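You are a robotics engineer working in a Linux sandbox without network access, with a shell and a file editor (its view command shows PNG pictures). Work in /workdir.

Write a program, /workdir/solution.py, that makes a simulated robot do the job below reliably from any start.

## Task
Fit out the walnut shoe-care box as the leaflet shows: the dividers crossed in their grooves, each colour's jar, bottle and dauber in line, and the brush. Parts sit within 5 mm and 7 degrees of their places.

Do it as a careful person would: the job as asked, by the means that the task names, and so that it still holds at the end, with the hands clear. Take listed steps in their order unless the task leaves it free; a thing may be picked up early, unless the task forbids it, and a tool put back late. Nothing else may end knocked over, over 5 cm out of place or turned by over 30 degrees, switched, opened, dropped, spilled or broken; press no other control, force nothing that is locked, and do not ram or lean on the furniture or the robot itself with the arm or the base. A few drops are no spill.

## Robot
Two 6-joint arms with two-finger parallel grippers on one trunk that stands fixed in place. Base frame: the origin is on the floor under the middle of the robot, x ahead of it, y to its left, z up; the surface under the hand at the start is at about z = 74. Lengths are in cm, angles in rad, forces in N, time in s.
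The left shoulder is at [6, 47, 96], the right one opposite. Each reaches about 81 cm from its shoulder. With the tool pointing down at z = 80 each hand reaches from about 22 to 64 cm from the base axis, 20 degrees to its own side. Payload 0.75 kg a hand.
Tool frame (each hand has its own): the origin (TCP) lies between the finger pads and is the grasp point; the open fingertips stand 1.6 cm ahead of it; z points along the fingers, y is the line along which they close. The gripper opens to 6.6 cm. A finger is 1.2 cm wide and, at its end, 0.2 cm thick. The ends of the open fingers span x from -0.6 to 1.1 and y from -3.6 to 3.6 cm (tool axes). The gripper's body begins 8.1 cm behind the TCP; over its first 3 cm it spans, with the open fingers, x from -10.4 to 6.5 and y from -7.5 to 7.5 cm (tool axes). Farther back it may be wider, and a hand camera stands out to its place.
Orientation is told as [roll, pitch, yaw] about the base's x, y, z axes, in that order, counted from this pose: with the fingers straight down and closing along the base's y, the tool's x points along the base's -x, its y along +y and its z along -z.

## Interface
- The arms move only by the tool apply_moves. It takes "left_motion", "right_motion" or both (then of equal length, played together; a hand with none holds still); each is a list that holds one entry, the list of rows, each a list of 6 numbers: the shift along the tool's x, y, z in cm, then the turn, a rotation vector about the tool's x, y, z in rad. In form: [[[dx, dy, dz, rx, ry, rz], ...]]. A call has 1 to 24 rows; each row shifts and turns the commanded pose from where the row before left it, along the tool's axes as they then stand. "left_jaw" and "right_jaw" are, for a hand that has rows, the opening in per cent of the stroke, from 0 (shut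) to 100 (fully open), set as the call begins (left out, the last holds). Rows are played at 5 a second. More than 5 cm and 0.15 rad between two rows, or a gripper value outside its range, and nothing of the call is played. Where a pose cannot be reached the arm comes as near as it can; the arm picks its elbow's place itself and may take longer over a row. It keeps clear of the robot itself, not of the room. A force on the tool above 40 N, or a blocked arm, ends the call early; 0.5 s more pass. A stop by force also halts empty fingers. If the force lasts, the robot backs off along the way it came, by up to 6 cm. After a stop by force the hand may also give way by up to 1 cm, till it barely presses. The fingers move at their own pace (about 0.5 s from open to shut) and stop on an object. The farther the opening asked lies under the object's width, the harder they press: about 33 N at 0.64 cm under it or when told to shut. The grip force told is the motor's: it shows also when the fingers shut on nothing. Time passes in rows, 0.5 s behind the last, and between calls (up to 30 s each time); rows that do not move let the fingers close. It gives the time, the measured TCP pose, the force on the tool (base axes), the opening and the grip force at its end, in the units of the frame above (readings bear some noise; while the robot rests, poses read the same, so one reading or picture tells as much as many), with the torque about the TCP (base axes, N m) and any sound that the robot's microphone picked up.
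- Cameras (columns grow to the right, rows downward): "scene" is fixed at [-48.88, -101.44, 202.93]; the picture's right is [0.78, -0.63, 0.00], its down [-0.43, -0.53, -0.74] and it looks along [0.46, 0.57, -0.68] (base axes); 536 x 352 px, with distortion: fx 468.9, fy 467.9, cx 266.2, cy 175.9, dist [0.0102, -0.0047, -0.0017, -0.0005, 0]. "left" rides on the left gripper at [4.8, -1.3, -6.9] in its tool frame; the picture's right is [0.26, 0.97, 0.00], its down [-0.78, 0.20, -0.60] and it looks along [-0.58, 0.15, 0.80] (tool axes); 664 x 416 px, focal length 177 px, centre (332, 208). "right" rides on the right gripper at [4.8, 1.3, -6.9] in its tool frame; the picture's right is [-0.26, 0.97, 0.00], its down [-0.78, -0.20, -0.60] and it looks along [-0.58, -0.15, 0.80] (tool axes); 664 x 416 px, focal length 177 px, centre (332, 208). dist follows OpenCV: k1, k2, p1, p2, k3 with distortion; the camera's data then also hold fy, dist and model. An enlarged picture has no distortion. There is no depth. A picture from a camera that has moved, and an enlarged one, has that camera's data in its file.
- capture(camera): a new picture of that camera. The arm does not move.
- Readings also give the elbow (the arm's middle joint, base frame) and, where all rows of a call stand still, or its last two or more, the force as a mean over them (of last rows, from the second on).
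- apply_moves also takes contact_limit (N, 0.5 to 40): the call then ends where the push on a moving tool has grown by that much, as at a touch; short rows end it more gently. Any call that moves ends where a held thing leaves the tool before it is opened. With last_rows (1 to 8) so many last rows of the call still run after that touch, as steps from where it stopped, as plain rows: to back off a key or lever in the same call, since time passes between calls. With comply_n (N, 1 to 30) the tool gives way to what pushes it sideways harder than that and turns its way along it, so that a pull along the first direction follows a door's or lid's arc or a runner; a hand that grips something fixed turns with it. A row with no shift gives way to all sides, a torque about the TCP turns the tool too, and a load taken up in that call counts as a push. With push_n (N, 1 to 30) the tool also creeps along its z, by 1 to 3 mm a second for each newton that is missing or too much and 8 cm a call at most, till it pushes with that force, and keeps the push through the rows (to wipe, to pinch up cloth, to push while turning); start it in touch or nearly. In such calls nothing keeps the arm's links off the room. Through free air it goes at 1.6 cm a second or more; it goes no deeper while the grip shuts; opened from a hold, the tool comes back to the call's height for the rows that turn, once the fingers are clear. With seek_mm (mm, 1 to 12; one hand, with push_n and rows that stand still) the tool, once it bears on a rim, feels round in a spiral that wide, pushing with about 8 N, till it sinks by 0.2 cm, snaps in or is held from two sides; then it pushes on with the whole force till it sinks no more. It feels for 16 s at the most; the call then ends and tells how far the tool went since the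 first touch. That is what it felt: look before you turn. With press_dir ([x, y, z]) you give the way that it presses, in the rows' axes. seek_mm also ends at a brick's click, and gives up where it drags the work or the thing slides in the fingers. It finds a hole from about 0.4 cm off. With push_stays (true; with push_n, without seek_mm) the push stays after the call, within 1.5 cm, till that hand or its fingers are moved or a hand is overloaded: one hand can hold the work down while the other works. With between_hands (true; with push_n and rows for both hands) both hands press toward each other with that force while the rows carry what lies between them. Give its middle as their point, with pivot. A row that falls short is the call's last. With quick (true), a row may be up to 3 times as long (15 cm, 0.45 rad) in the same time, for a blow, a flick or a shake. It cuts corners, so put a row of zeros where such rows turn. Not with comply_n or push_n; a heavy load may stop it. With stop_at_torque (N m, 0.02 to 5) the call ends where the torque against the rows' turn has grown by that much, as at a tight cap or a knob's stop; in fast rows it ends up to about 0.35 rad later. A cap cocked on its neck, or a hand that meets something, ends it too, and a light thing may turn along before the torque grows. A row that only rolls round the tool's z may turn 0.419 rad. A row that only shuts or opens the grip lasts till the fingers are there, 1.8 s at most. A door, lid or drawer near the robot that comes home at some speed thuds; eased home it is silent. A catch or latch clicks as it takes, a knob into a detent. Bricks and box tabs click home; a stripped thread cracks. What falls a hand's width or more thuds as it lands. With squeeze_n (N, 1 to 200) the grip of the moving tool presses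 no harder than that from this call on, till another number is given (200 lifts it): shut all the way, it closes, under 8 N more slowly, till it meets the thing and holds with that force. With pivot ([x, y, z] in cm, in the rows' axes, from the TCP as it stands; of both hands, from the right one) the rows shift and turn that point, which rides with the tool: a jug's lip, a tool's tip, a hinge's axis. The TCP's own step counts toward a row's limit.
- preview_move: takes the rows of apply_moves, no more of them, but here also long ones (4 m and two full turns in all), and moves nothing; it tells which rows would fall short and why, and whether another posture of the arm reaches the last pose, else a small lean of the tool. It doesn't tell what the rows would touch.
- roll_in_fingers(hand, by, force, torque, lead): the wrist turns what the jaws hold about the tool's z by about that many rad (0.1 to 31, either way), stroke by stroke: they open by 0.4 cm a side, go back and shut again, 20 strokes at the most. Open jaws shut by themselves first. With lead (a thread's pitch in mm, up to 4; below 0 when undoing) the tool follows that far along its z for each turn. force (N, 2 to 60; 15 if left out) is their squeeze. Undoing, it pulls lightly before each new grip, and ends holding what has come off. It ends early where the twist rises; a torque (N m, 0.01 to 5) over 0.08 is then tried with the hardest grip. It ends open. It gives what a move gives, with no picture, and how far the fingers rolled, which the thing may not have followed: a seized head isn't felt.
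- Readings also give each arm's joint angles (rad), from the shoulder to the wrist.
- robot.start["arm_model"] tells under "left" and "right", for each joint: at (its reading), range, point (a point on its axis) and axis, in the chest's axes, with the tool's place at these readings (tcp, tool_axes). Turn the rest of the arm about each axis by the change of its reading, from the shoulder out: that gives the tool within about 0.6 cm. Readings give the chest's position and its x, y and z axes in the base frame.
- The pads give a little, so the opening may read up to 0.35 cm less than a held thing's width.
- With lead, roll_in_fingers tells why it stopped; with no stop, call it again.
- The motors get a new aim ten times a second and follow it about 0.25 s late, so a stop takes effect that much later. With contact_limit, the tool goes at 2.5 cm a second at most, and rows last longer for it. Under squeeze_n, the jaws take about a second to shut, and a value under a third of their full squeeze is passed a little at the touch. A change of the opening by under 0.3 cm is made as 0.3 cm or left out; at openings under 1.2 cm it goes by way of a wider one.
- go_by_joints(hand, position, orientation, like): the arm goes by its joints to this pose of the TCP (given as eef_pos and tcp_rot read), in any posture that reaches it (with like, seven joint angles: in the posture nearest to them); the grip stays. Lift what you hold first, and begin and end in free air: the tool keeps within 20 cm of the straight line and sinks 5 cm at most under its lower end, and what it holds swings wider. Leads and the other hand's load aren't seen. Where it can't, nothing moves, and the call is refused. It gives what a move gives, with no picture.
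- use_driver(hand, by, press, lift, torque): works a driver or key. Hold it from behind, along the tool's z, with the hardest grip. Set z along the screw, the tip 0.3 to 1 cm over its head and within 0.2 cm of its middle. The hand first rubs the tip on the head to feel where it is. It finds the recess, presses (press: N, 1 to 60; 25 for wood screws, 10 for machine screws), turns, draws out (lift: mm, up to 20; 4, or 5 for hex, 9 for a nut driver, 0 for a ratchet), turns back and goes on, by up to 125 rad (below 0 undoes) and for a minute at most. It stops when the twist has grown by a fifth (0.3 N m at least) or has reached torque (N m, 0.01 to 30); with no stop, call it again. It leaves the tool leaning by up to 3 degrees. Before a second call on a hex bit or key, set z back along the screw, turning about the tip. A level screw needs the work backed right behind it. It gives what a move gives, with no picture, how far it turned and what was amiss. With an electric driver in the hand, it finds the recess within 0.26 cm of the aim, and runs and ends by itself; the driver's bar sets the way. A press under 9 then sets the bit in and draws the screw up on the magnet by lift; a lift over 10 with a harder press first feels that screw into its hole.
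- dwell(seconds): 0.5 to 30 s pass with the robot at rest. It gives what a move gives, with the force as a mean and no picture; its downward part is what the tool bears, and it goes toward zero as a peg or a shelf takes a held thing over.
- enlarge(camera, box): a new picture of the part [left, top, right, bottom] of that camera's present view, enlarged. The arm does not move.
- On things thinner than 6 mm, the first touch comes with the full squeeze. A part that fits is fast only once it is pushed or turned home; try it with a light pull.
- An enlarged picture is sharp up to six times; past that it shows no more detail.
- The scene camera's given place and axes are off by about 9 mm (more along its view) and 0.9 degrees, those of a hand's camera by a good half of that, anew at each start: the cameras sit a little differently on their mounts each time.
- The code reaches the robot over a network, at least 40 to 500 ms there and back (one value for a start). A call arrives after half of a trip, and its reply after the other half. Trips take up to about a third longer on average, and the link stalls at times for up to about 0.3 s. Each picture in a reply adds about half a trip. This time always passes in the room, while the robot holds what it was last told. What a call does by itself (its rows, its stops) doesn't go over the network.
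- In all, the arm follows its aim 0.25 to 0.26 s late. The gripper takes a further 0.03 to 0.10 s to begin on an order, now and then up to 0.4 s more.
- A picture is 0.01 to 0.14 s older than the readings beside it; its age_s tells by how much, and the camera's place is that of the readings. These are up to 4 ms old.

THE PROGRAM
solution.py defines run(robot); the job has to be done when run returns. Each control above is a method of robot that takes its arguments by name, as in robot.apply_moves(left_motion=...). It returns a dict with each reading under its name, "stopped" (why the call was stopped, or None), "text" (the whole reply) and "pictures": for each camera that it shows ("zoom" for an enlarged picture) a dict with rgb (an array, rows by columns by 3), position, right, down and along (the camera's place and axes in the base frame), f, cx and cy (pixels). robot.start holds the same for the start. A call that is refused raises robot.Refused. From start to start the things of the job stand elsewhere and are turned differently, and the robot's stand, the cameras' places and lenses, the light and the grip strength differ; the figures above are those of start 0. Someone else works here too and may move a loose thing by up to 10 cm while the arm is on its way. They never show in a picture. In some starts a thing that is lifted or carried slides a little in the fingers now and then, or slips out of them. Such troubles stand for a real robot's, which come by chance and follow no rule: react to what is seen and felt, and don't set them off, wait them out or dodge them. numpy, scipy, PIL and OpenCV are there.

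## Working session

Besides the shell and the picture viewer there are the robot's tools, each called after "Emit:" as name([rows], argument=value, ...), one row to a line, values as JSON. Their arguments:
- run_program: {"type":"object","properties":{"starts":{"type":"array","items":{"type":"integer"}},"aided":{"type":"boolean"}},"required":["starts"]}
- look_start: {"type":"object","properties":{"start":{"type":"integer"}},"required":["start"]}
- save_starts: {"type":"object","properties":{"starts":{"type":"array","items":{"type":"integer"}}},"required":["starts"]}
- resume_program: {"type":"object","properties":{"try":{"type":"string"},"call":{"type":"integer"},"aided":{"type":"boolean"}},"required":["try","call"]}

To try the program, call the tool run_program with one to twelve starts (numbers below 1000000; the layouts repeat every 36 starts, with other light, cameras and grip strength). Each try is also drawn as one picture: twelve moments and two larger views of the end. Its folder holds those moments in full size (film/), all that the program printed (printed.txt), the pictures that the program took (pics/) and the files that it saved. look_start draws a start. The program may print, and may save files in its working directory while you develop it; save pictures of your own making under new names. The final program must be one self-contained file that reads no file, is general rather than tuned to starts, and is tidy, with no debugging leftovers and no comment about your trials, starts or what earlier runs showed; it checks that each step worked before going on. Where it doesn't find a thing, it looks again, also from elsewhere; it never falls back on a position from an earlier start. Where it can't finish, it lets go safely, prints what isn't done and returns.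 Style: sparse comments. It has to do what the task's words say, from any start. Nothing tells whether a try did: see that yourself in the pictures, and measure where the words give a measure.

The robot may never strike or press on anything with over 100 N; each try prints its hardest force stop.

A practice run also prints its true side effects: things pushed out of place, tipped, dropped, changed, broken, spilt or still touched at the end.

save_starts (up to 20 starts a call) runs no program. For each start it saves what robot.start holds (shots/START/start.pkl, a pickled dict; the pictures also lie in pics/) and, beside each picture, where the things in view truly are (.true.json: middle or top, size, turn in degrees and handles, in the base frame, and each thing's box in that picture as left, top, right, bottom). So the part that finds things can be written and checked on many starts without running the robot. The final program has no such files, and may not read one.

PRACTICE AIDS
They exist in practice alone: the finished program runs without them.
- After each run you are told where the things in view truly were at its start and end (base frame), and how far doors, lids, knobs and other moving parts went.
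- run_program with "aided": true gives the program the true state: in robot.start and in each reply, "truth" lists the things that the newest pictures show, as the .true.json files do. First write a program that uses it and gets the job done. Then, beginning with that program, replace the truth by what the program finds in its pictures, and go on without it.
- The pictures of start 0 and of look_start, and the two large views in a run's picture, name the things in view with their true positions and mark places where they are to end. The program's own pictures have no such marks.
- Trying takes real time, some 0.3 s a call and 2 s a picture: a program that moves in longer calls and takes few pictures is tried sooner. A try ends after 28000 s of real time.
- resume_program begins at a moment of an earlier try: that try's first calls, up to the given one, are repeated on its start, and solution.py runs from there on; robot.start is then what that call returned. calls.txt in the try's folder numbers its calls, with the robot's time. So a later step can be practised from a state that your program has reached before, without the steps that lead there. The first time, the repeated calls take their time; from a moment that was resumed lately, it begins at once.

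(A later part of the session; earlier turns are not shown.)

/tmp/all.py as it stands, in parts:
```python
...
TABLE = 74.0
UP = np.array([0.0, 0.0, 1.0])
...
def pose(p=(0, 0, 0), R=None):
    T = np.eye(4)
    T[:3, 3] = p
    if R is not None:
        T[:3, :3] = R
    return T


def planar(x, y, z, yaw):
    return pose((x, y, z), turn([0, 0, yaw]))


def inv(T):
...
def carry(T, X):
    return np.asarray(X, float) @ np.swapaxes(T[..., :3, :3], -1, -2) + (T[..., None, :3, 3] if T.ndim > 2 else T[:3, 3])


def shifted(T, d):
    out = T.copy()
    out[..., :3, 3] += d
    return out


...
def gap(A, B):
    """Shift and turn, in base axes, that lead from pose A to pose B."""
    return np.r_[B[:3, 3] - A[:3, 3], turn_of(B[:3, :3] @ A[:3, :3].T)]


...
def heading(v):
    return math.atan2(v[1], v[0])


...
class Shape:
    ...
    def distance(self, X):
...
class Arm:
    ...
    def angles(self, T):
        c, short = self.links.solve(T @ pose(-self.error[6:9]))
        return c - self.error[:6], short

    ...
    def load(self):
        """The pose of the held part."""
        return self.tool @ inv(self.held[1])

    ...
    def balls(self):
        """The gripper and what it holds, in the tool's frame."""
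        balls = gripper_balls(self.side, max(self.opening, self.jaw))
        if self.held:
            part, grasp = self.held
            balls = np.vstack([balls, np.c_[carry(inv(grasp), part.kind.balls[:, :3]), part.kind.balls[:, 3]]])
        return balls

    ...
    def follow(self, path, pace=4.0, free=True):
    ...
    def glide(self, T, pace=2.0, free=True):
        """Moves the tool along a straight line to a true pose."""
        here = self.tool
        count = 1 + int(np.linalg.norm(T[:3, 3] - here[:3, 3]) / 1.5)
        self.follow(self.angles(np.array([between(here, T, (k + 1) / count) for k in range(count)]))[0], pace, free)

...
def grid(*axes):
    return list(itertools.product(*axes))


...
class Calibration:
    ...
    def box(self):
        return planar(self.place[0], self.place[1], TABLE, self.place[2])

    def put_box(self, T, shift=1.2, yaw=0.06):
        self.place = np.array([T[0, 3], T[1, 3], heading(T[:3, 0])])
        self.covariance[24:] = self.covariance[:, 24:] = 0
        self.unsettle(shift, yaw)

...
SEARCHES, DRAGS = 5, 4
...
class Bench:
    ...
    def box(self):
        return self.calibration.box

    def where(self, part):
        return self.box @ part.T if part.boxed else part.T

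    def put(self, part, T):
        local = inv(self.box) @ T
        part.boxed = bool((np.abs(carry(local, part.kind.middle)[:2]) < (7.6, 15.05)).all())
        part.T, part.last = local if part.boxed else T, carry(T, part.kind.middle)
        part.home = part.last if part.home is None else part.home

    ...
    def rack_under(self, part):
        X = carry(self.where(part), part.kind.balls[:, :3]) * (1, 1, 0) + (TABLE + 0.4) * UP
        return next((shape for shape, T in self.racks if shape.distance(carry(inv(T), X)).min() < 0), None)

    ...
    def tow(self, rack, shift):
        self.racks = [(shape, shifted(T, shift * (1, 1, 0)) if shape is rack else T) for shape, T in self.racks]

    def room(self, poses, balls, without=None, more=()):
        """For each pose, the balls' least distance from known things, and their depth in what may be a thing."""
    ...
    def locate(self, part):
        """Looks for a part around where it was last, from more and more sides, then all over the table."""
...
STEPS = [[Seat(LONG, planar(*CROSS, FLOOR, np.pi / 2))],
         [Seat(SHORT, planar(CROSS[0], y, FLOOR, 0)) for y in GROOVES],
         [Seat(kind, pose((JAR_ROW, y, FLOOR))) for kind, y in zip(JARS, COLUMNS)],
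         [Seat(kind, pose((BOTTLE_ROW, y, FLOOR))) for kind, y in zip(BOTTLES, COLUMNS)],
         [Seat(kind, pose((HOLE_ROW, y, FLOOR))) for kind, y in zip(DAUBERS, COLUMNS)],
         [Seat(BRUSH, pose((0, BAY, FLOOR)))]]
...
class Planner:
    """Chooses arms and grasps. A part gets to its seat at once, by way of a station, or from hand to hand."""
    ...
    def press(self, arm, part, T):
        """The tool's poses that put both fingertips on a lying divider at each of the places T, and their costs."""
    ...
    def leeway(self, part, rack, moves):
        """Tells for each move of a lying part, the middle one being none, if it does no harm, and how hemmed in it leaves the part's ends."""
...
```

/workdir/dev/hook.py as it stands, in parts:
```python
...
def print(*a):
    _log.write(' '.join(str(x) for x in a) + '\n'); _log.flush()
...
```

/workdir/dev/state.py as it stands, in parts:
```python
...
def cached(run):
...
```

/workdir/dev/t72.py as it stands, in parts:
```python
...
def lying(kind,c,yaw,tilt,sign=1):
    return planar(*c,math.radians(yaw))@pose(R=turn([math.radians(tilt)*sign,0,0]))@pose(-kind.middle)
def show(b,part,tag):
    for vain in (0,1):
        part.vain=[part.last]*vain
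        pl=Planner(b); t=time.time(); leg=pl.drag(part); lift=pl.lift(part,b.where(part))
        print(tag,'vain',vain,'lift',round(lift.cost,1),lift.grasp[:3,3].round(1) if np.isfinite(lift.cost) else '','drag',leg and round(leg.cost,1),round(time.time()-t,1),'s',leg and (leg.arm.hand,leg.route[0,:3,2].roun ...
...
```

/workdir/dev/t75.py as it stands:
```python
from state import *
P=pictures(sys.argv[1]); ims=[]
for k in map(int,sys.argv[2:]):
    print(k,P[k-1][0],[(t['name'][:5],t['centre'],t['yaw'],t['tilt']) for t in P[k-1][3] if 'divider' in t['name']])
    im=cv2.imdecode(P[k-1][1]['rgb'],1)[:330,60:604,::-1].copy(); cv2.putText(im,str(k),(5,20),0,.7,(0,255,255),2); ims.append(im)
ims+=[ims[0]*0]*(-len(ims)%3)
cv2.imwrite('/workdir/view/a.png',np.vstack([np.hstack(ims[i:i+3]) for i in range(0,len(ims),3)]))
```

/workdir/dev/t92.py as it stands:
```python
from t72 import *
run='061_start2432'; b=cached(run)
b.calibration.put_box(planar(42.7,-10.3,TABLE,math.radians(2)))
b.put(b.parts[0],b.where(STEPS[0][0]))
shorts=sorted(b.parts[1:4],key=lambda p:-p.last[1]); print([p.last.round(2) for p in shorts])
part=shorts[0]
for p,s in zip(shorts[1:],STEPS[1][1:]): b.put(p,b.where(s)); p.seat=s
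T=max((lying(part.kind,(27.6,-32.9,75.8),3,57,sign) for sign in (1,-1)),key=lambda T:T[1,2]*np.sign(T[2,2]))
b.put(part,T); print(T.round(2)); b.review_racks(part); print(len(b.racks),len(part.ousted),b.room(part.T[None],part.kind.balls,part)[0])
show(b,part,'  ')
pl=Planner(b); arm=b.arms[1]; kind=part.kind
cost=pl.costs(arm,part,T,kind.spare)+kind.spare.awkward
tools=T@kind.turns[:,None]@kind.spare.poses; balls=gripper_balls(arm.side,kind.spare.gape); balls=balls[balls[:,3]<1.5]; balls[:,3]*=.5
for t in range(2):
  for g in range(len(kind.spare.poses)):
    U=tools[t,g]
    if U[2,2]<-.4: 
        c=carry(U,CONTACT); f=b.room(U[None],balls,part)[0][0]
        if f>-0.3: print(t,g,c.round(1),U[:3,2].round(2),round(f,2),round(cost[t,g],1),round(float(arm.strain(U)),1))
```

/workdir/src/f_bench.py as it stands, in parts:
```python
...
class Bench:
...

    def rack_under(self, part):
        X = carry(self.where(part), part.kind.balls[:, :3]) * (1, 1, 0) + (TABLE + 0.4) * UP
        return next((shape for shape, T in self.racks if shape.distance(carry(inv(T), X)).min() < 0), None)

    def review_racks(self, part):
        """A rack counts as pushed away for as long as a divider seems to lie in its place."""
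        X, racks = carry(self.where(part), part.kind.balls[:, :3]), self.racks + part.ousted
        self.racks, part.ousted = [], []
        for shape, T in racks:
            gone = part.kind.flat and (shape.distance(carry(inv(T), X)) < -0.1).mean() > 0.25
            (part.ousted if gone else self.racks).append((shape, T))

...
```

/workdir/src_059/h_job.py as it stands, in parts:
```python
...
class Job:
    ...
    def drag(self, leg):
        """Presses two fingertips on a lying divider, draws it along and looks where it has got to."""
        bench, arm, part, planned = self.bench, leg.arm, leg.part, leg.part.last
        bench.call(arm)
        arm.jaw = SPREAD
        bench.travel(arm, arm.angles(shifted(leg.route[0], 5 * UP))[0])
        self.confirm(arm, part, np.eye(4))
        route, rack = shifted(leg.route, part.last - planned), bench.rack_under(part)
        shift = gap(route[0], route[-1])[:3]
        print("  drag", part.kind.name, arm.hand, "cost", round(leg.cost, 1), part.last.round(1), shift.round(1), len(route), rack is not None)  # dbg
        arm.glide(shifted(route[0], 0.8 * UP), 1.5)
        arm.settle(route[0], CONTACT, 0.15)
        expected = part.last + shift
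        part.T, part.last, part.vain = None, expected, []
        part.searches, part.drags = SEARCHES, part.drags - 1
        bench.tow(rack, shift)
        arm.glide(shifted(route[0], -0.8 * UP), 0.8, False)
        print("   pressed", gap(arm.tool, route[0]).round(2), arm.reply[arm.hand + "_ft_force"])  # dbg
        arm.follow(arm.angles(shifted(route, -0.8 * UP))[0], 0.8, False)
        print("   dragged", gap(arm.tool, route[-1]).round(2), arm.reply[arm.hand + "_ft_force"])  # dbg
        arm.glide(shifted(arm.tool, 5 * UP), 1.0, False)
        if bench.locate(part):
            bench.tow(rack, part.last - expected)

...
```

```bash
cd /workdir && python3 - <<'E'
p='/workdir/src/h_job.py'; s=open(p).read()
old=s[s.index("        expected = part.last + shift\n"):s.index("        arm.glide(shifted(arm.tool, 5 * UP), 1.0, False)\n        if bench.locate(part):")]
new='''        part.T, part.vain = None, []
        part.searches, part.drags = SEARCHES, part.drags - 1
        for depth in (0.0, 0.4, 0.8):
            arm.glide(shifted(route[0], -depth * UP), 0.8, False)
            print("   pressed", depth, gap(arm.tool, route[0]).round(2), arm.reply[arm.hand + "_ft_force"])  # dbg
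            if arm.reply[arm.hand + "_ft_force"][2] > 13:
                break
        arm.follow(arm.angles(shifted(route, -depth * UP))[0], 0.8, False)
        print("   dragged", gap(arm.tool, route[-1]).round(2), arm.reply[arm.hand + "_ft_force"])  # dbg
        expected = part.last = part.last + shift
        bench.tow(rack, shift)
'''
s=s.replace(old,new); open(p,'w').write(s)
E
sed -n '/def drag/,/def hand_over/p' src/h_job.py; ./build.sh dev/hook.py dev/drop3.py dev/main_exp.py; grep -h "pressed" runs/05[5-8]_*/log.txt runs/061_*/log.txt | sed 's/.*\] \[//' | awk -F, '{print $3}' | tr -d ' ]' | sort -n | tr '\n' ' '
```

```text
    def drag(self, leg):
        """Presses two fingertips on a lying divider, draws it along and looks where it has got to."""
        bench, arm, part, planned = self.bench, leg.arm, leg.part, leg.part.last
        bench.call(arm)
        arm.jaw = SPREAD
        bench.travel(arm, arm.angles(shifted(leg.route[0], 5 * UP))[0])
        self.confirm(arm, part, np.eye(4))
        route, rack = shifted(leg.route, part.last - planned), bench.rack_under(part)
        shift = gap(route[0], route[-1])[:3]
        print("  drag", part.kind.name, arm.hand, "cost", round(leg.cost, 1), part.last.round(1), shift.round(1), len(route), rack is not None)  # dbg
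        arm.glide(shifted(route[0], 0.8 * UP), 1.5)
        arm.settle(route[0], CONTACT, 0.15)
        part.T, part.vain = None, []
        part.searches, part.drags = SEARCHES, part.drags - 1
        for depth in (0.0, 0.4, 0.8):
            arm.glide(shifted(route[0], -depth * UP), 0.8, False)
            print("   pressed", depth, gap(arm.tool, route[0]).round(2), arm.reply[arm.hand + "_ft_force"])  # dbg
            if arm.reply[arm.hand + "_ft_force"][2] > 13:
                break
        arm.follow(arm.angles(shifted(route, -depth * UP))[0], 0.8, False)
        print("   dragged", gap(arm.tool, route[-1]).round(2), arm.reply[arm.hand + "_ft_force"])  # dbg
        expected = part.last = part.last + shift
        bench.tow(rack, shift)
        arm.glide(shifted(arm.tool, 5 * UP), 1.0, False)
        if bench.locate(part):
            bench.tow(rack, part.last - expected)

    def hand_over(self, giver, leg):
2.1 2.7 5.7 8.1 8.3 8.7 8.9 9.2 9.8 9.8 9.9 10.0 10.3 10.7 10.8 11.1 11.2 11.2 11.4 11.5 11.5 11.8 12.0 12.1 12.1 12.4 12.6 12.9 12.9 12.9 13.2 13.3 13.5 13.6 13.8 14.4 14.7 15.3 15.3 15.6 15.8 15.9 16.3 16.4 16.6 16.7 17.0 17.1 17.5 17.9 18.2 18.3 19.5 20.3 21.3 26.2 28.8 29.2 30.4 32.5 32.7 
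```

Emit:
run_program(starts=[2432,2434,2435,2436], aided=true)

```text
start 2432: the program ran to its end; ended at 987 s after 374 calls; force stops 0; side effects: none; picture: runs/062_start2432/film.png
truly, at the start (base frame, cm): walnut shoe-care box middle [41.9, -10.2, 76.2], turned -88.0 degrees; long divider middle [28.3, -14.6, 76.5], turned -99.0 degrees; short divider middle [27.8, -31.1, 76.5], turned 3.0 degrees; short divider middle [28.0, -35.3, 76.5], turned 3.0 degrees; short divider middle [28.3, -39.5, 76.5], turned 3.0 degrees; black polish jar middle [55.3, 1.6, 76.6], turned -28.0 degrees; black tint bottle middle [26.1, 34.5, 78.2], turned -133.0 degrees; black dauber middle [53.0, -39.0, 79.8], turned -99.0 degrees; brown polish jar middle [28.5, 9.9, 76.6], turned 164.0 degrees; brown tint bottle middle [55.4, -7.9, 78.2], turned -142.0 degrees; brown dauber middle [44.8, -37.7, 79.8], turned -99.0 degrees; red polish jar middle [55.5, 19.2, 76.6], turned -129.0 degrees; red tint bottle middle [34.8, 20.4, 78.2], turned -63.0 degrees; red dauber middle [40.6, -37.0, 79.8], turned -99.0 degrees; blue polish jar middle [40.0, 10.2, 76.6], turned -57.0 degrees; blue tint bottle middle [54.9, 27.5, 78.2], turned -100.0 degrees
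truly, at the end (base frame, cm): walnut shoe-care box middle [42.1, -10.2, 76.2], turned -88.0 degrees; long divider middle [40.8, -7.5, 76.7], turned -88.0 degrees; short divider middle [40.6, -1.7, 76.7], turned 2.0 degrees; short divider middle [41.0, -13.3, 76.7], turned 2.0 degrees; short divider middle [40.9, -7.5, 76.7], turned 2.0 degrees; black polish jar middle [55.3, 1.6, 76.6], turned -28.0 degrees; black dauber middle [53.0, -39.0, 79.8], turned -99.0 degrees; brown polish jar middle [28.5, 9.9, 76.6], turned 164.0 degrees; brown tint bottle middle [55.4, -7.9, 78.2], turned -142.0 degrees; brown dauber middle [44.8, -37.7, 79.8], turned -99.0 degrees; red polish jar middle [55.5, 19.2, 76.6], turned -129.0 degrees; red tint bottle middle [34.8, 20.4, 78.2], turned -63.0 degrees; red dauber middle [40.6, -37.0, 79.8], turned -99.0 degrees; blue polish jar middle [40.0, 10.2, 76.6], turned -57.0 degrees; blue dauber middle [48.9, -38.3, 79.8], turned -99.0 degrees; buffing brush middle [50.5, -30.5, 76.5], turned -93.0 degrees

start 2434: the program ran to its end; ended at 589 s after 260 calls; force stops 0; side effects: none; picture: runs/062_start2434/film.png
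truly, at the start (base frame, cm): walnut shoe-care box middle [49.2, -14.3, 76.2], turned -91.0 degrees; long divider middle [32.5, -12.7, 76.5], turned -74.0 degrees; short divider middle [35.4, -35.0, 76.5], turned -6.0 degrees; short divider middle [35.0, -39.2, 76.5], turned -6.0 degrees; short divider middle [34.6, -43.4, 76.5], turned -6.0 degrees; black polish jar middle [61.8, 24.2, 76.6], turned 52.0 degrees; black tint bottle middle [63.5, 2.3, 78.2], turned -48.0 degrees; black dauber middle [64.5, -45.7, 79.8], turned -103.0 degrees; brown polish jar middle [33.2, 17.3, 76.6], turned 125.0 degrees; brown tint bottle middle [63.1, -17.4, 78.2], turned 44.0 degrees; brown dauber middle [56.3, -43.8, 79.8], turned -103.0 degrees; red polish jar middle [47.3, 16.6, 76.6], turned -22.0 degrees; red tint bottle middle [31.4, 29.1, 78.2], turned 67.0 degrees; red dauber middle [52.2, -42.9, 79.8], turned -103.0 degrees; blue polish jar middle [32.6, 9.0, 76.6], turned -151.0 degrees; blue tint bottle middle [47.2, 8.5, 78.2], turned -54.0 degrees
truly, at the end (base frame, cm): walnut shoe-care box middle [49.0, -14.3, 76.2], turned -91.0 degrees; long divider middle [48.0, -11.6, 76.7], turned -91.0 degrees; short divider middle [48.0, -5.8, 76.7], turned 179.0 degrees; short divider middle [47.8, -17.4, 76.7], turned -1.0 degrees; short divider middle [48.0, -11.6, 76.7], turned -1.0 degrees; black polish jar middle [61.8, 24.2, 76.6], turned 52.0 degrees; black tint bottle middle [63.5, 2.3, 78.2], turned -48.0 degrees; black dauber middle [64.5, -45.7, 79.8], turned -103.0 degrees; brown polish jar middle [33.2, 17.3, 76.6], turned 125.0 degrees; brown tint bottle middle [63.1, -17.4, 78.2], turned 44.0 degrees; brown dauber middle [56.3, -43.8, 79.8], turned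 -103.0 degrees; red polish jar middle [47.3, 16.6, 76.6], turned -22.0 degrees; red dauber middle [52.2, -42.9, 79.8], turned -103.0 degrees; blue polish jar middle [32.6, 9.0, 76.6], turned -151.0 degrees; blue tint bottle middle [47.2, 8.5, 78.2], turned -54.0 degrees; blue dauber middle [60.4, -44.8, 79.8], turned -103.0 degrees

start 2435: the program ran to its end; ended at 813 s after 320 calls; force stops 0; side effects: none; picture: runs/062_start2435/film.png
truly, at the start (base frame, cm): walnut shoe-care box middle [52.1, 1.1, 76.2], turned -89.0 degrees; long divider middle [38.4, -1.0, 76.5], turned -85.0 degrees; short divider middle [43.3, -18.1, 76.5], turned -4.0 degrees; short divider middle [43.0, -22.3, 76.5], turned -4.0 degrees; short divider middle [42.7, -26.5, 76.5], turned -4.0 degrees; black polish jar middle [54.3, 22.3, 76.6], turned 153.0 degrees; black tint bottle middle [41.8, 30.5, 78.2], turned -90.0 degrees; black dauber middle [68.0, -27.4, 79.8], turned -82.0 degrees; brown polish jar middle [36.3, 20.7, 76.6], turned 57.0 degrees; brown tint bottle middle [65.4, 34.1, 78.2], turned 47.0 degrees; brown dauber middle [59.7, -28.5, 79.8], turned -82.0 degrees; red polish jar middle [66.4, 23.8, 76.6], turned -67.0 degrees; red tint bottle middle [51.2, 35.5, 78.2], turned -99.0 degrees; red dauber middle [55.5, -29.1, 79.8], turned -82.0 degrees; blue polish jar middle [44.6, 23.1, 76.6], turned -63.0 degrees; blue tint bottle middle [64.0, 14.8, 78.2], turned -176.0 degrees
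truly, at the end (base frame, cm): walnut shoe-care box middle [52.6, 0.7, 76.2], turned -89.0 degrees; long divider middle [51.5, 3.5, 76.7], turned -89.0 degrees; short divider middle [51.5, -2.3, 76.7], turned 1.0 degrees; short divider middle [43.2, -4.7, 74.7], turned -91.0 degrees; short divider middle [51.5, 3.5, 76.7], turned 1.0 degrees; black polish jar middle [54.3, 22.3, 76.6], turned 153.0 degrees; black tint bottle middle [41.8, 30.5, 78.2], turned -90.0 degrees; black dauber middle [68.0, -27.4, 79.8], turned -82.0 degrees; brown polish jar middle [36.3, 20.7, 76.6], turned 57.0 degrees; brown tint bottle middle [65.4, 34.1, 78.2], turned 47.0 degrees; brown dauber middle [59.7, -28.5, 79.8], turned -82.0 degrees; red polish jar middle [66.4, 23.8, 76.6], turned -67.0 degrees; red tint bottle middle [51.2, 35.5, 78.2], turned -99.0 degrees; red dauber middle [55.5, -29.1, 79.8], turned -82.0 degrees; blue polish jar middle [44.6, 23.1, 76.6], turned -63.0 degrees; blue tint bottle middle [64.0, 14.8, 78.2], turned -176.0 degrees

start 2436: the program ran to its end; ended at 839 s after 338 calls; force stops 0; side effects: none; picture: runs/062_start2436/film.png
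truly, at the start (base frame, cm): walnut shoe-care box middle [46.3, 2.7, 76.2], turned -91.0 degrees; long divider middle [31.9, 0.0, 76.5], turned -77.0 degrees; short divider middle [33.1, -16.1, 76.5], turned 4.0 degrees; short divider middle [33.4, -20.3, 76.5], turned 4.0 degrees; short divider middle [33.7, -24.4, 76.5], turned 4.0 degrees; black polish jar middle [67.8, 30.9, 76.6], turned 174.0 degrees; black tint bottle middle [39.7, 33.4, 78.2], turned -26.0 degrees; black dauber middle [59.0, -29.1, 79.8], turned -90.0 degrees; brown polish jar middle [51.0, 31.2, 76.6], turned 180.0 degrees; brown tint bottle middle [58.8, 33.0, 78.2], turned -80.0 degrees; brown dauber middle [50.6, -29.0, 79.8], turned -90.0 degrees; red polish jar middle [64.9, 17.6, 76.6], turned 52.0 degrees; red tint bottle middle [33.2, 25.5, 78.2], turned 141.0 degrees; red dauber middle [46.4, -29.0, 79.8], turned -90.0 degrees; blue polish jar middle [49.0, 24.0, 76.6], turned -62.0 degrees; blue tint bottle middle [62.4, 8.6, 78.2], turned -127.0 degrees
truly, at the end (base frame, cm): walnut shoe-care box middle [46.3, 2.9, 76.2], turned -91.0 degrees; long divider middle [45.3, 5.7, 76.7], turned -91.0 degrees; short divider middle [45.3, 11.5, 76.7], turned 180.0 degrees; short divider middle [45.2, -0.1, 76.7], turned 179.0 degrees; short divider middle [45.3, 5.7, 76.7], turned 179.0 degrees; black polish jar middle [67.8, 30.9, 76.6], turned 174.0 degrees; black tint bottle middle [39.7, 33.4, 78.2], turned -26.0 degrees; black dauber middle [59.0, -29.1, 79.8], turned -90.0 degrees; brown polish jar middle [51.0, 31.2, 76.6], turned 180.0 degrees; brown tint bottle middle [58.8, 33.0, 78.2], turned -80.0 degrees; brown dauber middle [50.6, -29.0, 79.8], turned -90.0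 degrees; red polish jar middle [64.9, 17.6, 76.6], turned 52.0 degrees; red tint bottle middle [33.2, 25.5, 78.2], turned 141.0 degrees; red dauber middle [46.4, -29.0, 79.8], turned -90.0 degrees; blue polish jar middle [49.0, 24.0, 76.6], turned -62.0 degrees; blue tint bottle middle [62.4, 8.6, 78.2], turned -127.0 degrees
```

```bash
cd /workdir && for d in runs/062_*; do echo == $d; grep -E "DROP|MISHAP|drag |pressed|Not in|ABANDON|Error|UNSEAT" $d/log.txt | sed 's/\[[-0-9. ]*\] \[/[/' | cut -c1-90; done
```

```text
== runs/062_start2432
DROP long divider 0.1 [ 29.8 -15.5  79. ]
MISHAP dropped opening 3.99 [ 30.3 -18.3  80.8]
  drag long divider right cost 15.3 [-4.   0.2  0. ] 5 True
   pressed 0.0 [0.4, 1.5, 2.2]
   pressed 0.4 [-0.3, -1.0, 8.7]
   pressed 0.8 [-2.6, -3.0, 12.6]
MISHAP the long divider doesn't go down opening 0.17 [ 40.8 -12.2  82. ]
MISHAP the long divider can't be put down as it is held opening 0.17 [40.8 -3.4 82.1]
DROP short divider 0.1 [ 27.2 -29.2  79. ]
MISHAP dropped opening 3.99 [ 30.5 -28.3  80.7]
MISHAP the fingers missed the short divider opening 0.0 [ 21.8 -28.3  76.4]
  drag short divider right cost 15.1 [0.1 2.  0. ] 3 False
   pressed 0.0 [0.7, -0.3, 5.4]
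   pressed 0.4 [-3.0, -4.2, 18.7]
Not in place: black jar, brown jar, red jar, blue jar, black bottle, brown bottle, red bot
== runs/062_start2434
DROP long divider 0.1 [ 32.6 -13.3  79. ]
MISHAP dropped opening 3.98 [ 34.2 -15.5  80.9]
DROP short divider 0.1 [ 34.7 -37.4  79. ]
MISHAP dropped opening 3.98 [ 38.  -36.9  80.9]
MISHAP the fingers missed the short divider opening 0.0 [ 29.2 -37.1  77.5]
MISHAP the short divider isn't where it was opening 6.56 [ 29.  -36.9  81.5]
Not in place: black jar, brown jar, red jar, blue jar, black bottle, brown bottle, red bot
== runs/062_start2435
MISHAP stopped in row 8 (left hand): the held thing left the tool; the commanded pose is n
DROP long divider 0.4 [41.5  3.4 77. ]
MISHAP dropped opening 3.8 [42.   6.1 79.4]
  drag long divider left cost 15.2 [-3.8 -2.3  0. ] 5 False
   pressed 0.0 [1.0, -1.4, 1.0]
   pressed 0.4 [-2.7, 3.1, 5.7]
   pressed 0.8 [-1.5, 0.8, 12.1]
MISHAP the fingers missed the long divider opening 0.0 [38.8  4.4 76.4]
MISHAP the long divider isn't where it was opening 6.54 [38.6  5.1 79.5]
MISHAP the fingers missed the long divider opening 0.0 [40.7  5.  76.3]
MISHAP something has moved opening 6.6 [40.8  4.6 79.6]
  drag long divider left cost 22.3 [-0.3  6.   0. ] 7 False
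   pressed 0.0 [-4.5, 5.9, 0.9]
   pressed 0.4 [1.7, -3.1, 7.1]
   pressed 0.8 [-4.5, 5.7, 7.1]
DROP short divider 0.2 [42.3 -5.3 78.1]
MISHAP dropped opening 3.92 [42.9 -8.3 79.8]
Not in place: short divider, black jar, brown jar, red jar, blue jar, black bottle, brown 
== runs/062_start2436
DROP long divider 0.1 [34.4  0.6 79.1]
MISHAP dropped opening 3.99 [33.1  3.2 81. ]
MISHAP the fingers missed the long divider opening 0.49 [33.8  3.3 76.4]
DROP short divider 0.2 [ 32.5 -14.3  79.3]
MISHAP dropped opening 3.99 [ 35.5 -13.2  81.2]
MISHAP the fingers missed the short divider opening 0.0 [ 30.4 -10.6  77.4]
MISHAP the fingers missed the short divider opening 0.0 [ 30.1 -10.8  77.6]
MISHAP the fingers missed the short divider opening 0.0 [ 33.9 -13.9  76.8]
MISHAP the short divider isn't where it was opening 6.61 [ 33.4 -13.5  80.8]
  drag short divider right cost 13.8 [ 0.2 -2.2  0. ] 3 True
   pressed 0.0 [-0.9, -1.5, 2.2]
   pressed 0.4 [-2.5, -3.5, 8.6]
   pressed 0.8 [-0.2, 0.6, 11.5]
Not in place: black jar, brown jar, red jar, blue jar, black bottle, brown bottle, red bot
```

```bash
cd /workdir && awk '/DROP short/{f=1} f' runs/062_start2435/log.txt | grep -E "find|confirm|pick|placed|Not in" | cut -c1-110 | head -30; python3 - <<'E'
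import pickle
R=pickle.load(open('/workdir/runs/062_start2435/rec.pkl','rb'))
n=[r for _,_,r in R['calls'] if r.get('pictures')]; print(len(n))
print([(t['name'],t['centre'],t['yaw'],t['tilt']) for t in n[-20]['truth'] if 'divider' in t['name'] or 'box' in t['name']])
E
```

```text
   find short divider 28 1.53 0 [43.33 -4.85 74.88  0.01  0.9   0.44]
  pick short divider right lean 24 cost 1.3  
  confirm short divider right score 0.64 off [ 0.16 -0.39 -0.03  0.    0.   -0.01]
  placed short divider [-0.01  0.   -0.01 -0.    0.   -0.  ]
  pick short divider right lean 40 cost 3.7  
  confirm short divider right score 0.6 off [-0.05 -0.59 -0.05  0.    0.    0.  ]
  placed short divider [ 0.06  0.07  0.02 -0.    0.   -0.  ]
   find short divider 28 1.49 0 [43.38 -4.98 74.65  0.    0.98  0.22]
   find short divider 28 1.47 0 [43.38 -4.99 74.68  0.    0.97  0.23]
   find short divider 28 1.57 0 [43.38 -4.98 74.68  0.    0.97  0.23]
   find short divider 28 1.51 0 [43.38 -4.98 74.69  0.01  0.97  0.23]
Not in place: short divider, black jar, brown jar, red jar, blue jar, black bottle, brown bottle, red bottle, 
84
[('walnut shoe-care box', [52.6, 0.7, 76.2], -89.0, 0), ('long divider', [51.5, 3.5, 76.7], -89.0, 0), ('short divider', [51.4, -2.2, 81.2], 1.0, 3), ('short divider', [43.2, -4.7, 74.7], -91.0, 74), ('short divider', [42.6, -26.9, 76.5], -4.0, 0)]
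```

```bash
cd /workdir && cat > dev/t93.py <<'E'
from t72 import *
run='062_start2435'; b=cached(run)
yaw=math.radians(1); yaw=yaw if math.cos(yaw-heading(b.box[:3,0]))>0 else yaw+np.pi
b.calibration.put_box(planar(52.6,0.7,TABLE,yaw))
b.put(b.parts[0],b.where(STEPS[0][0]))
shorts=sorted(b.parts[1:4],key=lambda p:-p.last[1]); part=shorts[0]
for p,s in zip(shorts[1:],STEPS[1][1:]): b.put(p,b.where(s)); p.seat=s
print([(T[:3,3].round(1),round(math.degrees(heading(T[:3,0])))) for s,T in b.racks[:4]])
for sign in (1,-1):
    T=lying(part.kind,(43.38,-4.98,74.68),-91,77,sign); b.put(part,T)
    print('normal',T[:3,1].round(2),b.room(part.T[None],part.kind.balls,part)[0],b.rack_under(part) is not None, part.boxed)
    show(b,part,'  ')
    pl=Planner(b); rack=b.rack_under(part)
    cells=grid(range(-16,17),range(-12,13)); shifts=carry(planar(0,0,0,heading(T[:3,0])),np.c_[cells,np.zeros(len(cells))]); moves=np.array([pose(s) for s in shifts])
    ok,tight=pl.leeway(part,rack,moves); print(ok.sum(),tight[len(cells)//2])
    for arm in b.arms: print(arm.hand,pl.press(arm,part,(moves@T)[[len(cells)//2]])[1].round(1))
E
python3 dev/t93.py; python3 dev/t75.py 062_start2435 72 73 74 >/dev/null
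```

```text
[(array([38.5, -1.2, 74. ]), 94), (array([ 43.3, -18.2,  74. ]), 175), (array([ 43. , -22.4,  74. ]), 175), (array([ 42.6, -26.6,  74. ]), 175)]
normal [ 0.22 -0.    0.97] [-0.139] False False
   vain 0 lift inf  drag None 1.5 s None
   vain 1 lift inf  drag None 1.5 s None
17 4.198655837556848
left [[4.7 inf inf inf inf inf inf inf inf inf 8.7 1.4]]
right [[0.4 0.2 1.3 inf inf inf inf inf 1.7 0.3 0.3 0.7]]
normal [ 0.22 -0.   -0.97] [-0.139] False False
   vain 0 lift inf  drag None 1.4 s None
   vain 1 lift inf  drag None 1.4 s None
16 4.299886191242743
left [[4.7 inf inf inf inf inf inf inf inf inf 8.7 1.4]]
right [[0.4 0.2 1.3 inf inf inf inf inf 1.7 0.3 0.3 0.7]]
```

View /workdir/view/a.png

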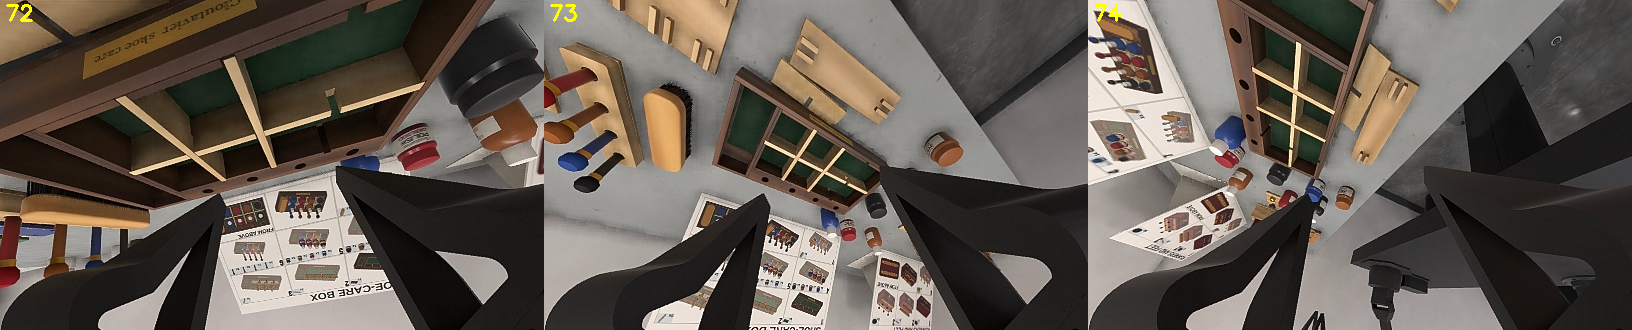

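```bash
cd /workdir && python3 - <<'E'
p='/workdir/src/f_bench.py'; s=open(p).read()
old=s[s.index("    def rack_under"):s.index("    def review_racks")]
new='''    def rack_under(self, part):
        """The rack on which a lying divider rests. If it lies aslant, any rack close by will do."""
        place = self.where(part)
        X, margin = carry(place, part.kind.balls[:, :3]) * (1, 1, 0) + (TABLE + 0.4) * UP, 1.5 * (abs(place[2, 2]) > 0.12)
        return next((shape for shape, T in self.racks if shape.distance(carry(inv(T), X)).min() < margin), None)

'''
s=s.replace(old,new); open(p,'w').write(s)
E
python3 dev/t93.py | grep -v "^left\|^right"; python3 dev/t92.py | sed -n 7,8p; ./build.sh dev/hook.py dev/drop3.py dev/main_exp.py
```

```text
[(array([38.5, -1.2, 74. ]), 94), (array([ 43.3, -18.2,  74. ]), 175), (array([ 43. , -22.4,  74. ]), 175), (array([ 42.6, -26.6,  74. ]), 175)]
normal [ 0.22 -0.    0.97] [-0.139] True False
   vain 0 lift inf  drag 16.1 7.8 s ('right', array([ 0.2 , -0.  , -0.98]), array([-5.1, -3.9,  0. ]), 6)
   vain 1 lift inf  drag 16.1 7.7 s ('right', array([ 0.2 , -0.  , -0.98]), array([-5.1, -3.9,  0. ]), 6)
100 4.000585067771706
normal [ 0.22 -0.   -0.97] [-0.139] True False
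   vain 0 lift inf  drag 15.6 7.7 s ('right', array([ 0.2 , -0.  , -0.98]), array([-3.1, -2.9,  0. ]), 4)
   vain 1 lift inf  drag 15.6 7.5 s ('right', array([ 0.2 , -0.  , -0.98]), array([-3.1, -2.9,  0. ]), 4)
100 4.000585067771706
   vain 0 lift inf  drag 20.0 1.9 s ('right', array([ 0.01, -0.2 , -0.98]), array([ 4. , -0.8,  0. ]), 5)
   vain 1 lift inf  drag 20.0 1.9 s ('right', array([ 0.01, -0.2 , -0.98]), array([ 4. , -0.8,  0. ]), 5)
```

Emit:
run_program(starts=[2435,2437,2438,2439], aided=true)

```text
start 2435: the program ran to its end; ended at 1216 s after 497 calls; force stops 0; side effects: none; picture: runs/063_start2435/film.png
truly, at the start (base frame, cm): walnut shoe-care box middle [52.1, 1.1, 76.2], turned -89.0 degrees; long divider middle [38.4, -1.0, 76.5], turned -85.0 degrees; short divider middle [43.3, -18.1, 76.5], turned -4.0 degrees; short divider middle [43.0, -22.3, 76.5], turned -4.0 degrees; short divider middle [42.7, -26.5, 76.5], turned -4.0 degrees; black polish jar middle [54.3, 22.3, 76.6], turned 153.0 degrees; black tint bottle middle [41.8, 30.5, 78.2], turned -90.0 degrees; black dauber middle [68.0, -27.4, 79.8], turned -82.0 degrees; brown polish jar middle [36.3, 20.7, 76.6], turned 57.0 degrees; brown tint bottle middle [65.4, 34.1, 78.2], turned 47.0 degrees; brown dauber middle [59.7, -28.5, 79.8], turned -82.0 degrees; red polish jar middle [66.4, 23.8, 76.6], turned -67.0 degrees; red tint bottle middle [51.2, 35.5, 78.2], turned -99.0 degrees; red dauber middle [55.5, -29.1, 79.8], turned -82.0 degrees; blue polish jar middle [44.6, 23.1, 76.6], turned -63.0 degrees; blue tint bottle middle [64.0, 14.8, 78.2], turned -176.0 degrees
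truly, at the end (base frame, cm): walnut shoe-care box middle [52.8, 0.9, 76.2], turned -89.0 degrees; long divider middle [51.7, 3.7, 76.7], turned -89.0 degrees; short divider middle [51.8, -2.1, 76.7], turned 1.0 degrees; short divider middle [51.7, 9.4, 76.7], turned 1.0 degrees; short divider middle [51.7, 3.7, 76.7], turned 1.0 degrees; black polish jar middle [54.3, 22.3, 76.6], turned 153.0 degrees; black tint bottle middle [41.8, 30.5, 78.2], turned -90.0 degrees; black dauber middle [68.0, -27.4, 79.8], turned -82.0 degrees; brown polish jar middle [36.3, 20.7, 76.6], turned 57.0 degrees; brown tint bottle middle [65.4, 34.1, 78.2], turned 47.0 degrees; brown dauber middle [59.7, -28.5, 79.8], turned -82.0 degrees; red polish jar middle [66.4, 23.8, 76.6], turned -67.0 degrees; red tint bottle middle [51.2, 35.5, 78.2], turned -99.0 degrees; red dauber middle [55.5, -29.1, 79.8], turned -82.0 degrees; blue polish jar middle [44.6, 23.1, 76.6], turned -63.0 degrees; blue tint bottle middle [64.0, 14.8, 78.2], turned -176.0 degrees

start 2437: the program ran to its end; ended at 708 s after 274 calls; force stops 0; side effects: none; picture: runs/063_start2437/film.png
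truly, at the start (base frame, cm): walnut shoe-care box middle [43.0, 0.7, 76.2], turned -89.0 degrees; long divider middle [27.3, 4.1, 76.5], turned -100.0 degrees; short divider middle [31.2, -18.4, 76.5], turned 2.0 degrees; short divider middle [31.3, -22.6, 76.5], turned 2.0 degrees; short divider middle [31.5, -26.8, 76.5], turned 2.0 degrees; black polish jar middle [58.0, 5.3, 76.6], turned 96.0 degrees; black tint bottle middle [31.2, 23.5, 78.2], turned -46.0 degrees; black dauber middle [53.4, -27.0, 79.8], turned -75.0 degrees; brown polish jar middle [56.3, 19.3, 76.6], turned -113.0 degrees; brown tint bottle middle [53.3, 31.8, 78.2], turned -151.0 degrees; brown dauber middle [45.2, -29.2, 79.8], turned -75.0 degrees; red polish jar middle [44.2, 31.8, 76.6], turned 26.0 degrees; red tint bottle middle [22.8, 20.7, 78.2], turned 132.0 degrees; red dauber middle [41.2, -30.3, 79.8], turned -75.0 degrees; blue polish jar middle [43.0, 22.3, 76.6], turned 82.0 degrees; blue tint bottle middle [34.9, 35.6, 78.2], turned -12.0 degrees
truly, at the end (base frame, cm): walnut shoe-care box middle [43.1, 0.6, 76.2], turned -89.0 degrees; long divider middle [41.9, 3.3, 76.7], turned -89.0 degrees; short divider middle [41.7, 9.2, 76.7], turned -179.0 degrees; short divider middle [42.0, -2.5, 76.7], turned 1.0 degrees; short divider middle [41.9, 3.4, 76.7], turned 1.0 degrees; black polish jar middle [58.0, 5.3, 76.6], turned 96.0 degrees; black tint bottle middle [31.2, 23.5, 78.2], turned -46.0 degrees; brown polish jar middle [56.3, 19.3, 76.6], turned -113.0 degrees; brown tint bottle middle [53.3, 31.8, 78.2], turned -151.0 degrees; brown dauber middle [45.2, -29.2, 79.8], turned -75.0 degrees; red polish jar middle [44.2, 31.8, 76.6], turned 26.0 degrees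; red tint bottle middle [22.8, 20.7, 78.2], turned 132.0 degrees; red dauber middle [41.2, -30.3, 79.8], turned -75.0 degrees; blue polish jar middle [43.0, 22.3, 76.6], turned 82.0 degrees; blue tint bottle middle [34.9, 35.6, 78.2], turned -12.0 degrees; buffing brush middle [48.2, -19.9, 76.5], turned -83.0 degrees

start 2438: the program ran to its end; ended at 610 s after 244 calls; force stops 0; side effects: none; picture: runs/063_start2438/film.png
truly, at the start (base frame, cm): walnut shoe-care box middle [51.4, -9.9, 76.2], turned -93.0 degrees; long divider middle [36.1, -5.8, 76.5], turned -99.0 degrees; short divider middle [40.1, -31.0, 76.5], turned 8.0 degrees; short divider middle [40.7, -35.2, 76.5], turned 8.0 degrees; short divider middle [41.3, -39.4, 76.5], turned 8.0 degrees; black polish jar middle [66.6, -12.1, 76.6], turned -129.0 degrees; black tint bottle middle [57.9, 10.4, 78.2], turned 103.0 degrees; black dauber middle [74.7, -36.3, 79.8], turned -72.0 degrees; brown polish jar middle [36.8, 13.6, 76.6], turned -144.0 degrees; brown tint bottle middle [66.5, -3.5, 78.2], turned -126.0 degrees; brown dauber middle [66.7, -38.8, 79.8], turned -72.0 degrees; red polish jar middle [57.8, 17.8, 76.6], turned -8.0 degrees; red tint bottle middle [43.5, 25.3, 78.2], turned -138.0 degrees; red dauber middle [62.7, -40.1, 79.8], turned -72.0 degrees; blue polish jar middle [45.6, 10.5, 76.6], turned -67.0 degrees; blue tint bottle middle [72.4, 30.1, 78.2], turned 86.0 degrees
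truly, at the end (base frame, cm): walnut shoe-care box middle [51.2, -10.0, 76.2], turned -92.0 degrees; long divider middle [50.2, -7.2, 76.7], turned 88.0 degrees; short divider middle [50.4, -1.5, 76.7], turned 178.0 degrees; short divider middle [50.0, -13.1, 76.7], turned -2.0 degrees; short divider middle [50.2, -7.3, 76.7], turned 178.0 degrees; black polish jar middle [66.6, -12.1, 76.6], turned -129.0 degrees; black tint bottle middle [57.9, 10.4, 78.2], turned 103.0 degrees; black dauber middle [74.7, -36.3, 79.8], turned -72.0 degrees; brown polish jar middle [36.8, 13.6, 76.6], turned -144.0 degrees; brown tint bottle middle [66.5, -3.5, 78.2], turned -126.0 degrees; brown dauber middle [66.7, -38.8, 79.8], turned -72.0 degrees; red polish jar middle [57.8, 17.8, 76.6], turned -8.0 degrees; red tint bottle middle [43.5, 25.3, 78.2], turned -138.0 degrees; red dauber middle [62.7, -40.1, 79.8], turned -72.0 degrees; blue polish jar middle [45.6, 10.5, 76.6], turned -67.0 degrees; blue tint bottle middle [72.4, 30.1, 78.2], turned 86.0 degrees

start 2439: the program ran to its end; ended at 360 s after 116 calls; force stops 0; side effects: none; picture: runs/063_start2439/film.png
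truly, at the start (base frame, cm): walnut shoe-care box middle [46.8, -12.8, 76.2], turned -91.0 degrees; long divider middle [33.9, -14.8, 76.5], turned -91.0 degrees; short divider middle [33.1, -35.6, 76.5], turned -2.0 degrees; short divider middle [33.0, -39.8, 76.5], turned -2.0 degrees; short divider middle [32.9, -44.0, 76.5], turned -2.0 degrees; black polish jar middle [62.1, -21.3, 76.6], turned 65.0 degrees; black tint bottle middle [42.7, 20.3, 78.2], turned -98.0 degrees; black dauber middle [59.9, -43.2, 79.8], turned -81.0 degrees; brown polish jar middle [35.4, 9.7, 76.6], turned 118.0 degrees; brown tint bottle middle [58.6, 13.9, 78.2], turned 44.0 degrees; brown dauber middle [51.7, -44.6, 79.8], turned -81.0 degrees; red polish jar middle [61.7, 4.0, 76.6], turned -56.0 degrees; red tint bottle middle [34.4, 18.8, 78.2], turned -2.0 degrees; red dauber middle [47.5, -45.2, 79.8], turned -81.0 degrees; blue polish jar middle [26.1, -11.1, 76.6], turned -153.0 degrees; blue tint bottle middle [46.7, 9.0, 78.2], turned -15.0 degrees
truly, at the end (base frame, cm): walnut shoe-care box middle [46.8, -12.8, 76.2], turned -91.0 degrees; long divider middle [35.2, -19.2, 74.8], turned -92.0 degrees; short divider middle [33.1, -35.6, 76.5], turned -2.0 degrees; short divider middle [33.0, -39.8, 76.5], turned -2.0 degrees; short divider middle [32.9, -44.0, 76.5], turned -2.0 degrees; black polish jar middle [62.1, -21.3, 76.6], turned 65.0 degrees; black tint bottle middle [42.7, 20.3, 78.2], turned -98.0 degrees; black dauber middle [59.9, -43.2, 79.8], turned -81.0 degrees; brown polish jar middle [35.4, 9.7, 76.6], turned 118.0 degrees; brown tint bottle middle [58.6, 13.9, 78.2], turned 44.0 degrees; brown dauber middle [51.7, -44.6, 79.8], turned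 -81.0 degrees; red polish jar middle [61.7, 4.0, 76.6], turned -56.0 degrees; red tint bottle middle [34.4, 18.8, 78.2], turned -2.0 degrees; red dauber middle [47.5, -45.2, 79.8], turned -81.0 degrees; blue polish jar middle [26.1, -11.1, 76.6], turned -153.0 degrees; blue tint bottle middle [46.7, 9.0, 78.2], turned -15.0 degrees
```

```bash
cd /workdir && for d in runs/063_*; do echo == $d; grep -E "DROP|MISHAP|drag |Not in|ABANDON|Error|UNSEAT" $d/log.txt | sed 's/opening.*//' | cut -c1-80; done
```

```text
== runs/063_start2435
DROP long divider 0.4 [41.4  3.6 76.8]
MISHAP dropped 
  drag long divider left cost 21.8 [41.3  3.7 74.7] [-3.1  0.8  0. ] 4 True
MISHAP the fingers missed the long divider 
MISHAP the fingers missed the long divider 
MISHAP the fingers missed the long divider 
MISHAP the fingers missed the long divider 
MISHAP the long divider can't be put down as it is held 
DROP short divider 0.2 [42.1 -5.5 77.9]
MISHAP dropped 
  drag short divider right cost 14.0 [42.3 -5.9 74.2] [-1.9 -1.1  0. ] 3 False
MISHAP the fingers missed the short divider 
MISHAP something has moved 
  drag short divider right cost 20.3 [42.8 -6.2 74.2] [-1.8 -1.3  0. ] 3 False
MISHAP the fingers missed the short divider 
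MISHAP the fingers missed the short divider 
  drag short divider right cost 15.1 [43.7 -6.4 74.2] [-3.  -1.1  0. ] 4 False
  drag short divider right cost 17.6 [42.1 -7.2 74.2] [-1. -2.  0.] 3 False
Not in place: black jar, brown jar, red jar, blue jar, black bottle, brown bottl
== runs/063_start2437
DROP long divider 0.2 [33.3  5.6 78. ]
MISHAP dropped 
  drag long divider left cost 20.4 [33.3  5.7 74.4] [0.1 3.  0. ] 4 False
DROP short divider 0.1 [32.8 -2.2 78.4]
MISHAP dropped 
  drag short divider right cost 13.8 [32.8 -2.  74.1] [-1.3 -3.9  0. ] 5 False
Not in place: black jar, brown jar, red jar, blue jar, black bottle, brown bottl
== runs/063_start2438
DROP long divider 0.1 [36.8 -5.9 78.8]
MISHAP dropped 
MISHAP the fingers missed the long divider 
DROP short divider 0.1 [ 39.8 -30.8  78.9]
MISHAP dropped 
Not in place: black jar, brown jar, red jar, blue jar, black bottle, brown bottl
== runs/063_start2439
DROP long divider 0.1 [ 36.  -16.   77.9]
MISHAP dropped 
  drag long divider right cost 17.8 [ 36.6 -16.1  74.8] [-2.1 -3.9  0. ] 5 True
Not in place: long divider, short divider, short divider, short divider, black j
```

```bash
cd /workdir && awk '/DROP long/{f=1} f' runs/063_start2439/log.txt | grep -E "find|confirm|drag|pressed|true" | cut -c1-100 | head -16; cat > dev/t94.py <<'E'
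from t72 import *
run='063_start2439'; b=cached(run); part=b.parts[0]
print([(T[:3,3].round(1),round(math.degrees(heading(T[:3,0])))) for s,T in b.racks[:4]], b.ground.front, [(p.kind.name,p.last.round(1)) for p in b.parts if p.last[0]<30])
rack=b.racks[0][0]; b.tow(rack,np.array([-1.4,-3.1,0]))
for sign in (1,-1):
    T=lying(part.kind,(35.2,-19.2,74.8),-92,74,sign); b.put(part,T)
    print('normal',T[:3,1].round(2),b.room(part.T[None],part.kind.balls,part)[0],b.rack_under(part) is not None, part.boxed)
    show(b,part,'  ')
    pl=Planner(b)
    cells=grid(range(-16,17),range(-12,13)); shifts=carry(planar(0,0,0,heading(T[:3,0])),np.c_[cells,np.zeros(len(cells))]); moves=np.array([pose(s) for s in shifts])
    ok,tight=pl.leeway(part,rack,moves); print(ok.sum(),tight[len(cells)//2],tight[ok].min())
E
python3 dev/t94.py; python3 dev/t75.py 063_start2439 26 28 30 >/dev/null
```

```text
   find long divider 28 1.51 0 [ 36.59 -16.19  74.9   -0.01   0.95  -0.32]
   true before [('long ', [37.1, -15.8, 74.8], -92.0, 110), ('short', [33.1, -35.6, 76.5], -2.0, 0),
  confirm long divider right score 0.63 off [ 0.06  0.06 -0.02  0.01  0.03 -0.  ]
  drag long divider right cost 17.8 [ 36.6 -16.1  74.8] [-2.1 -3.9  0. ] 5 True
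   pressed 0.0 [-0.08 -0.1  -0.26 -0.    0.   -0.  ] [0.2, 1.3, 4.3]
   pressed 0.4 [-0.17 -0.2  -0.17 -0.01  0.01 -0.01] [-0.7, -1.9, 9.5]
   pressed 0.8 [-0.33 -0.27 -0.11 -0.01  0.01 -0.  ] [-1.6, -0.7, 14.0]
   dragged [-0.48 -0.7  -0.09 -0.02  0.02 -0.02] [4.0, 4.9, 6.6]
   find long divider 28 1.72 0 [ 34.73 -19.67  74.96  -0.01  -0.88  -0.48]
   true after [('long ', [35.2, -19.2, 74.8], -92.0, 108), ('short', [33.1, -35.6, 76.5], -2.0, 0), 
   find long divider 28 1.74 0 [ 34.75 -19.67  74.93  -0.    -0.88  -0.48]
   find long divider 28 1.75 0 [ 34.76 -19.68  74.93  -0.    -0.88  -0.48]
   find long divider 28 1.73 0 [ 34.77 -19.68  74.9   -0.    -0.88  -0.48]
   find long divider 28 1.75 0 [ 34.77 -19.68  74.93  -0.    -0.88  -0.48]
[(array([ 33.5, -15.2,  74. ]), 88), (array([ 32.6, -36.1,  74. ]), -2), (array([ 32.5, -40.3,  74. ]), -2), (array([ 32.3, -44.4,  74. ]), -2)] 25.67779220889545 [('blue jar', array([ 25.7, -11.4,  76.6]))]
normal [ 0.28 -0.01  0.96] [0.086] True False
   vain 0 lift 18.4 [-10.6  -1.6   1.7] drag None 2.9 s None
   vain 1 lift 18.4 [-10.6  -1.6   1.7] drag None 3.2 s None
52 0.7483932232701527 0.0
normal [ 0.28 -0.01 -0.96] [-0.686] True False
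   vain 0 lift 18.6 [10.  -1.5  1.7] drag None 3.0 s None
   vain 1 lift 18.6 [10.  -1.5  1.7] drag None 3.3 s None
52 0.7483932232701527 0.0
```

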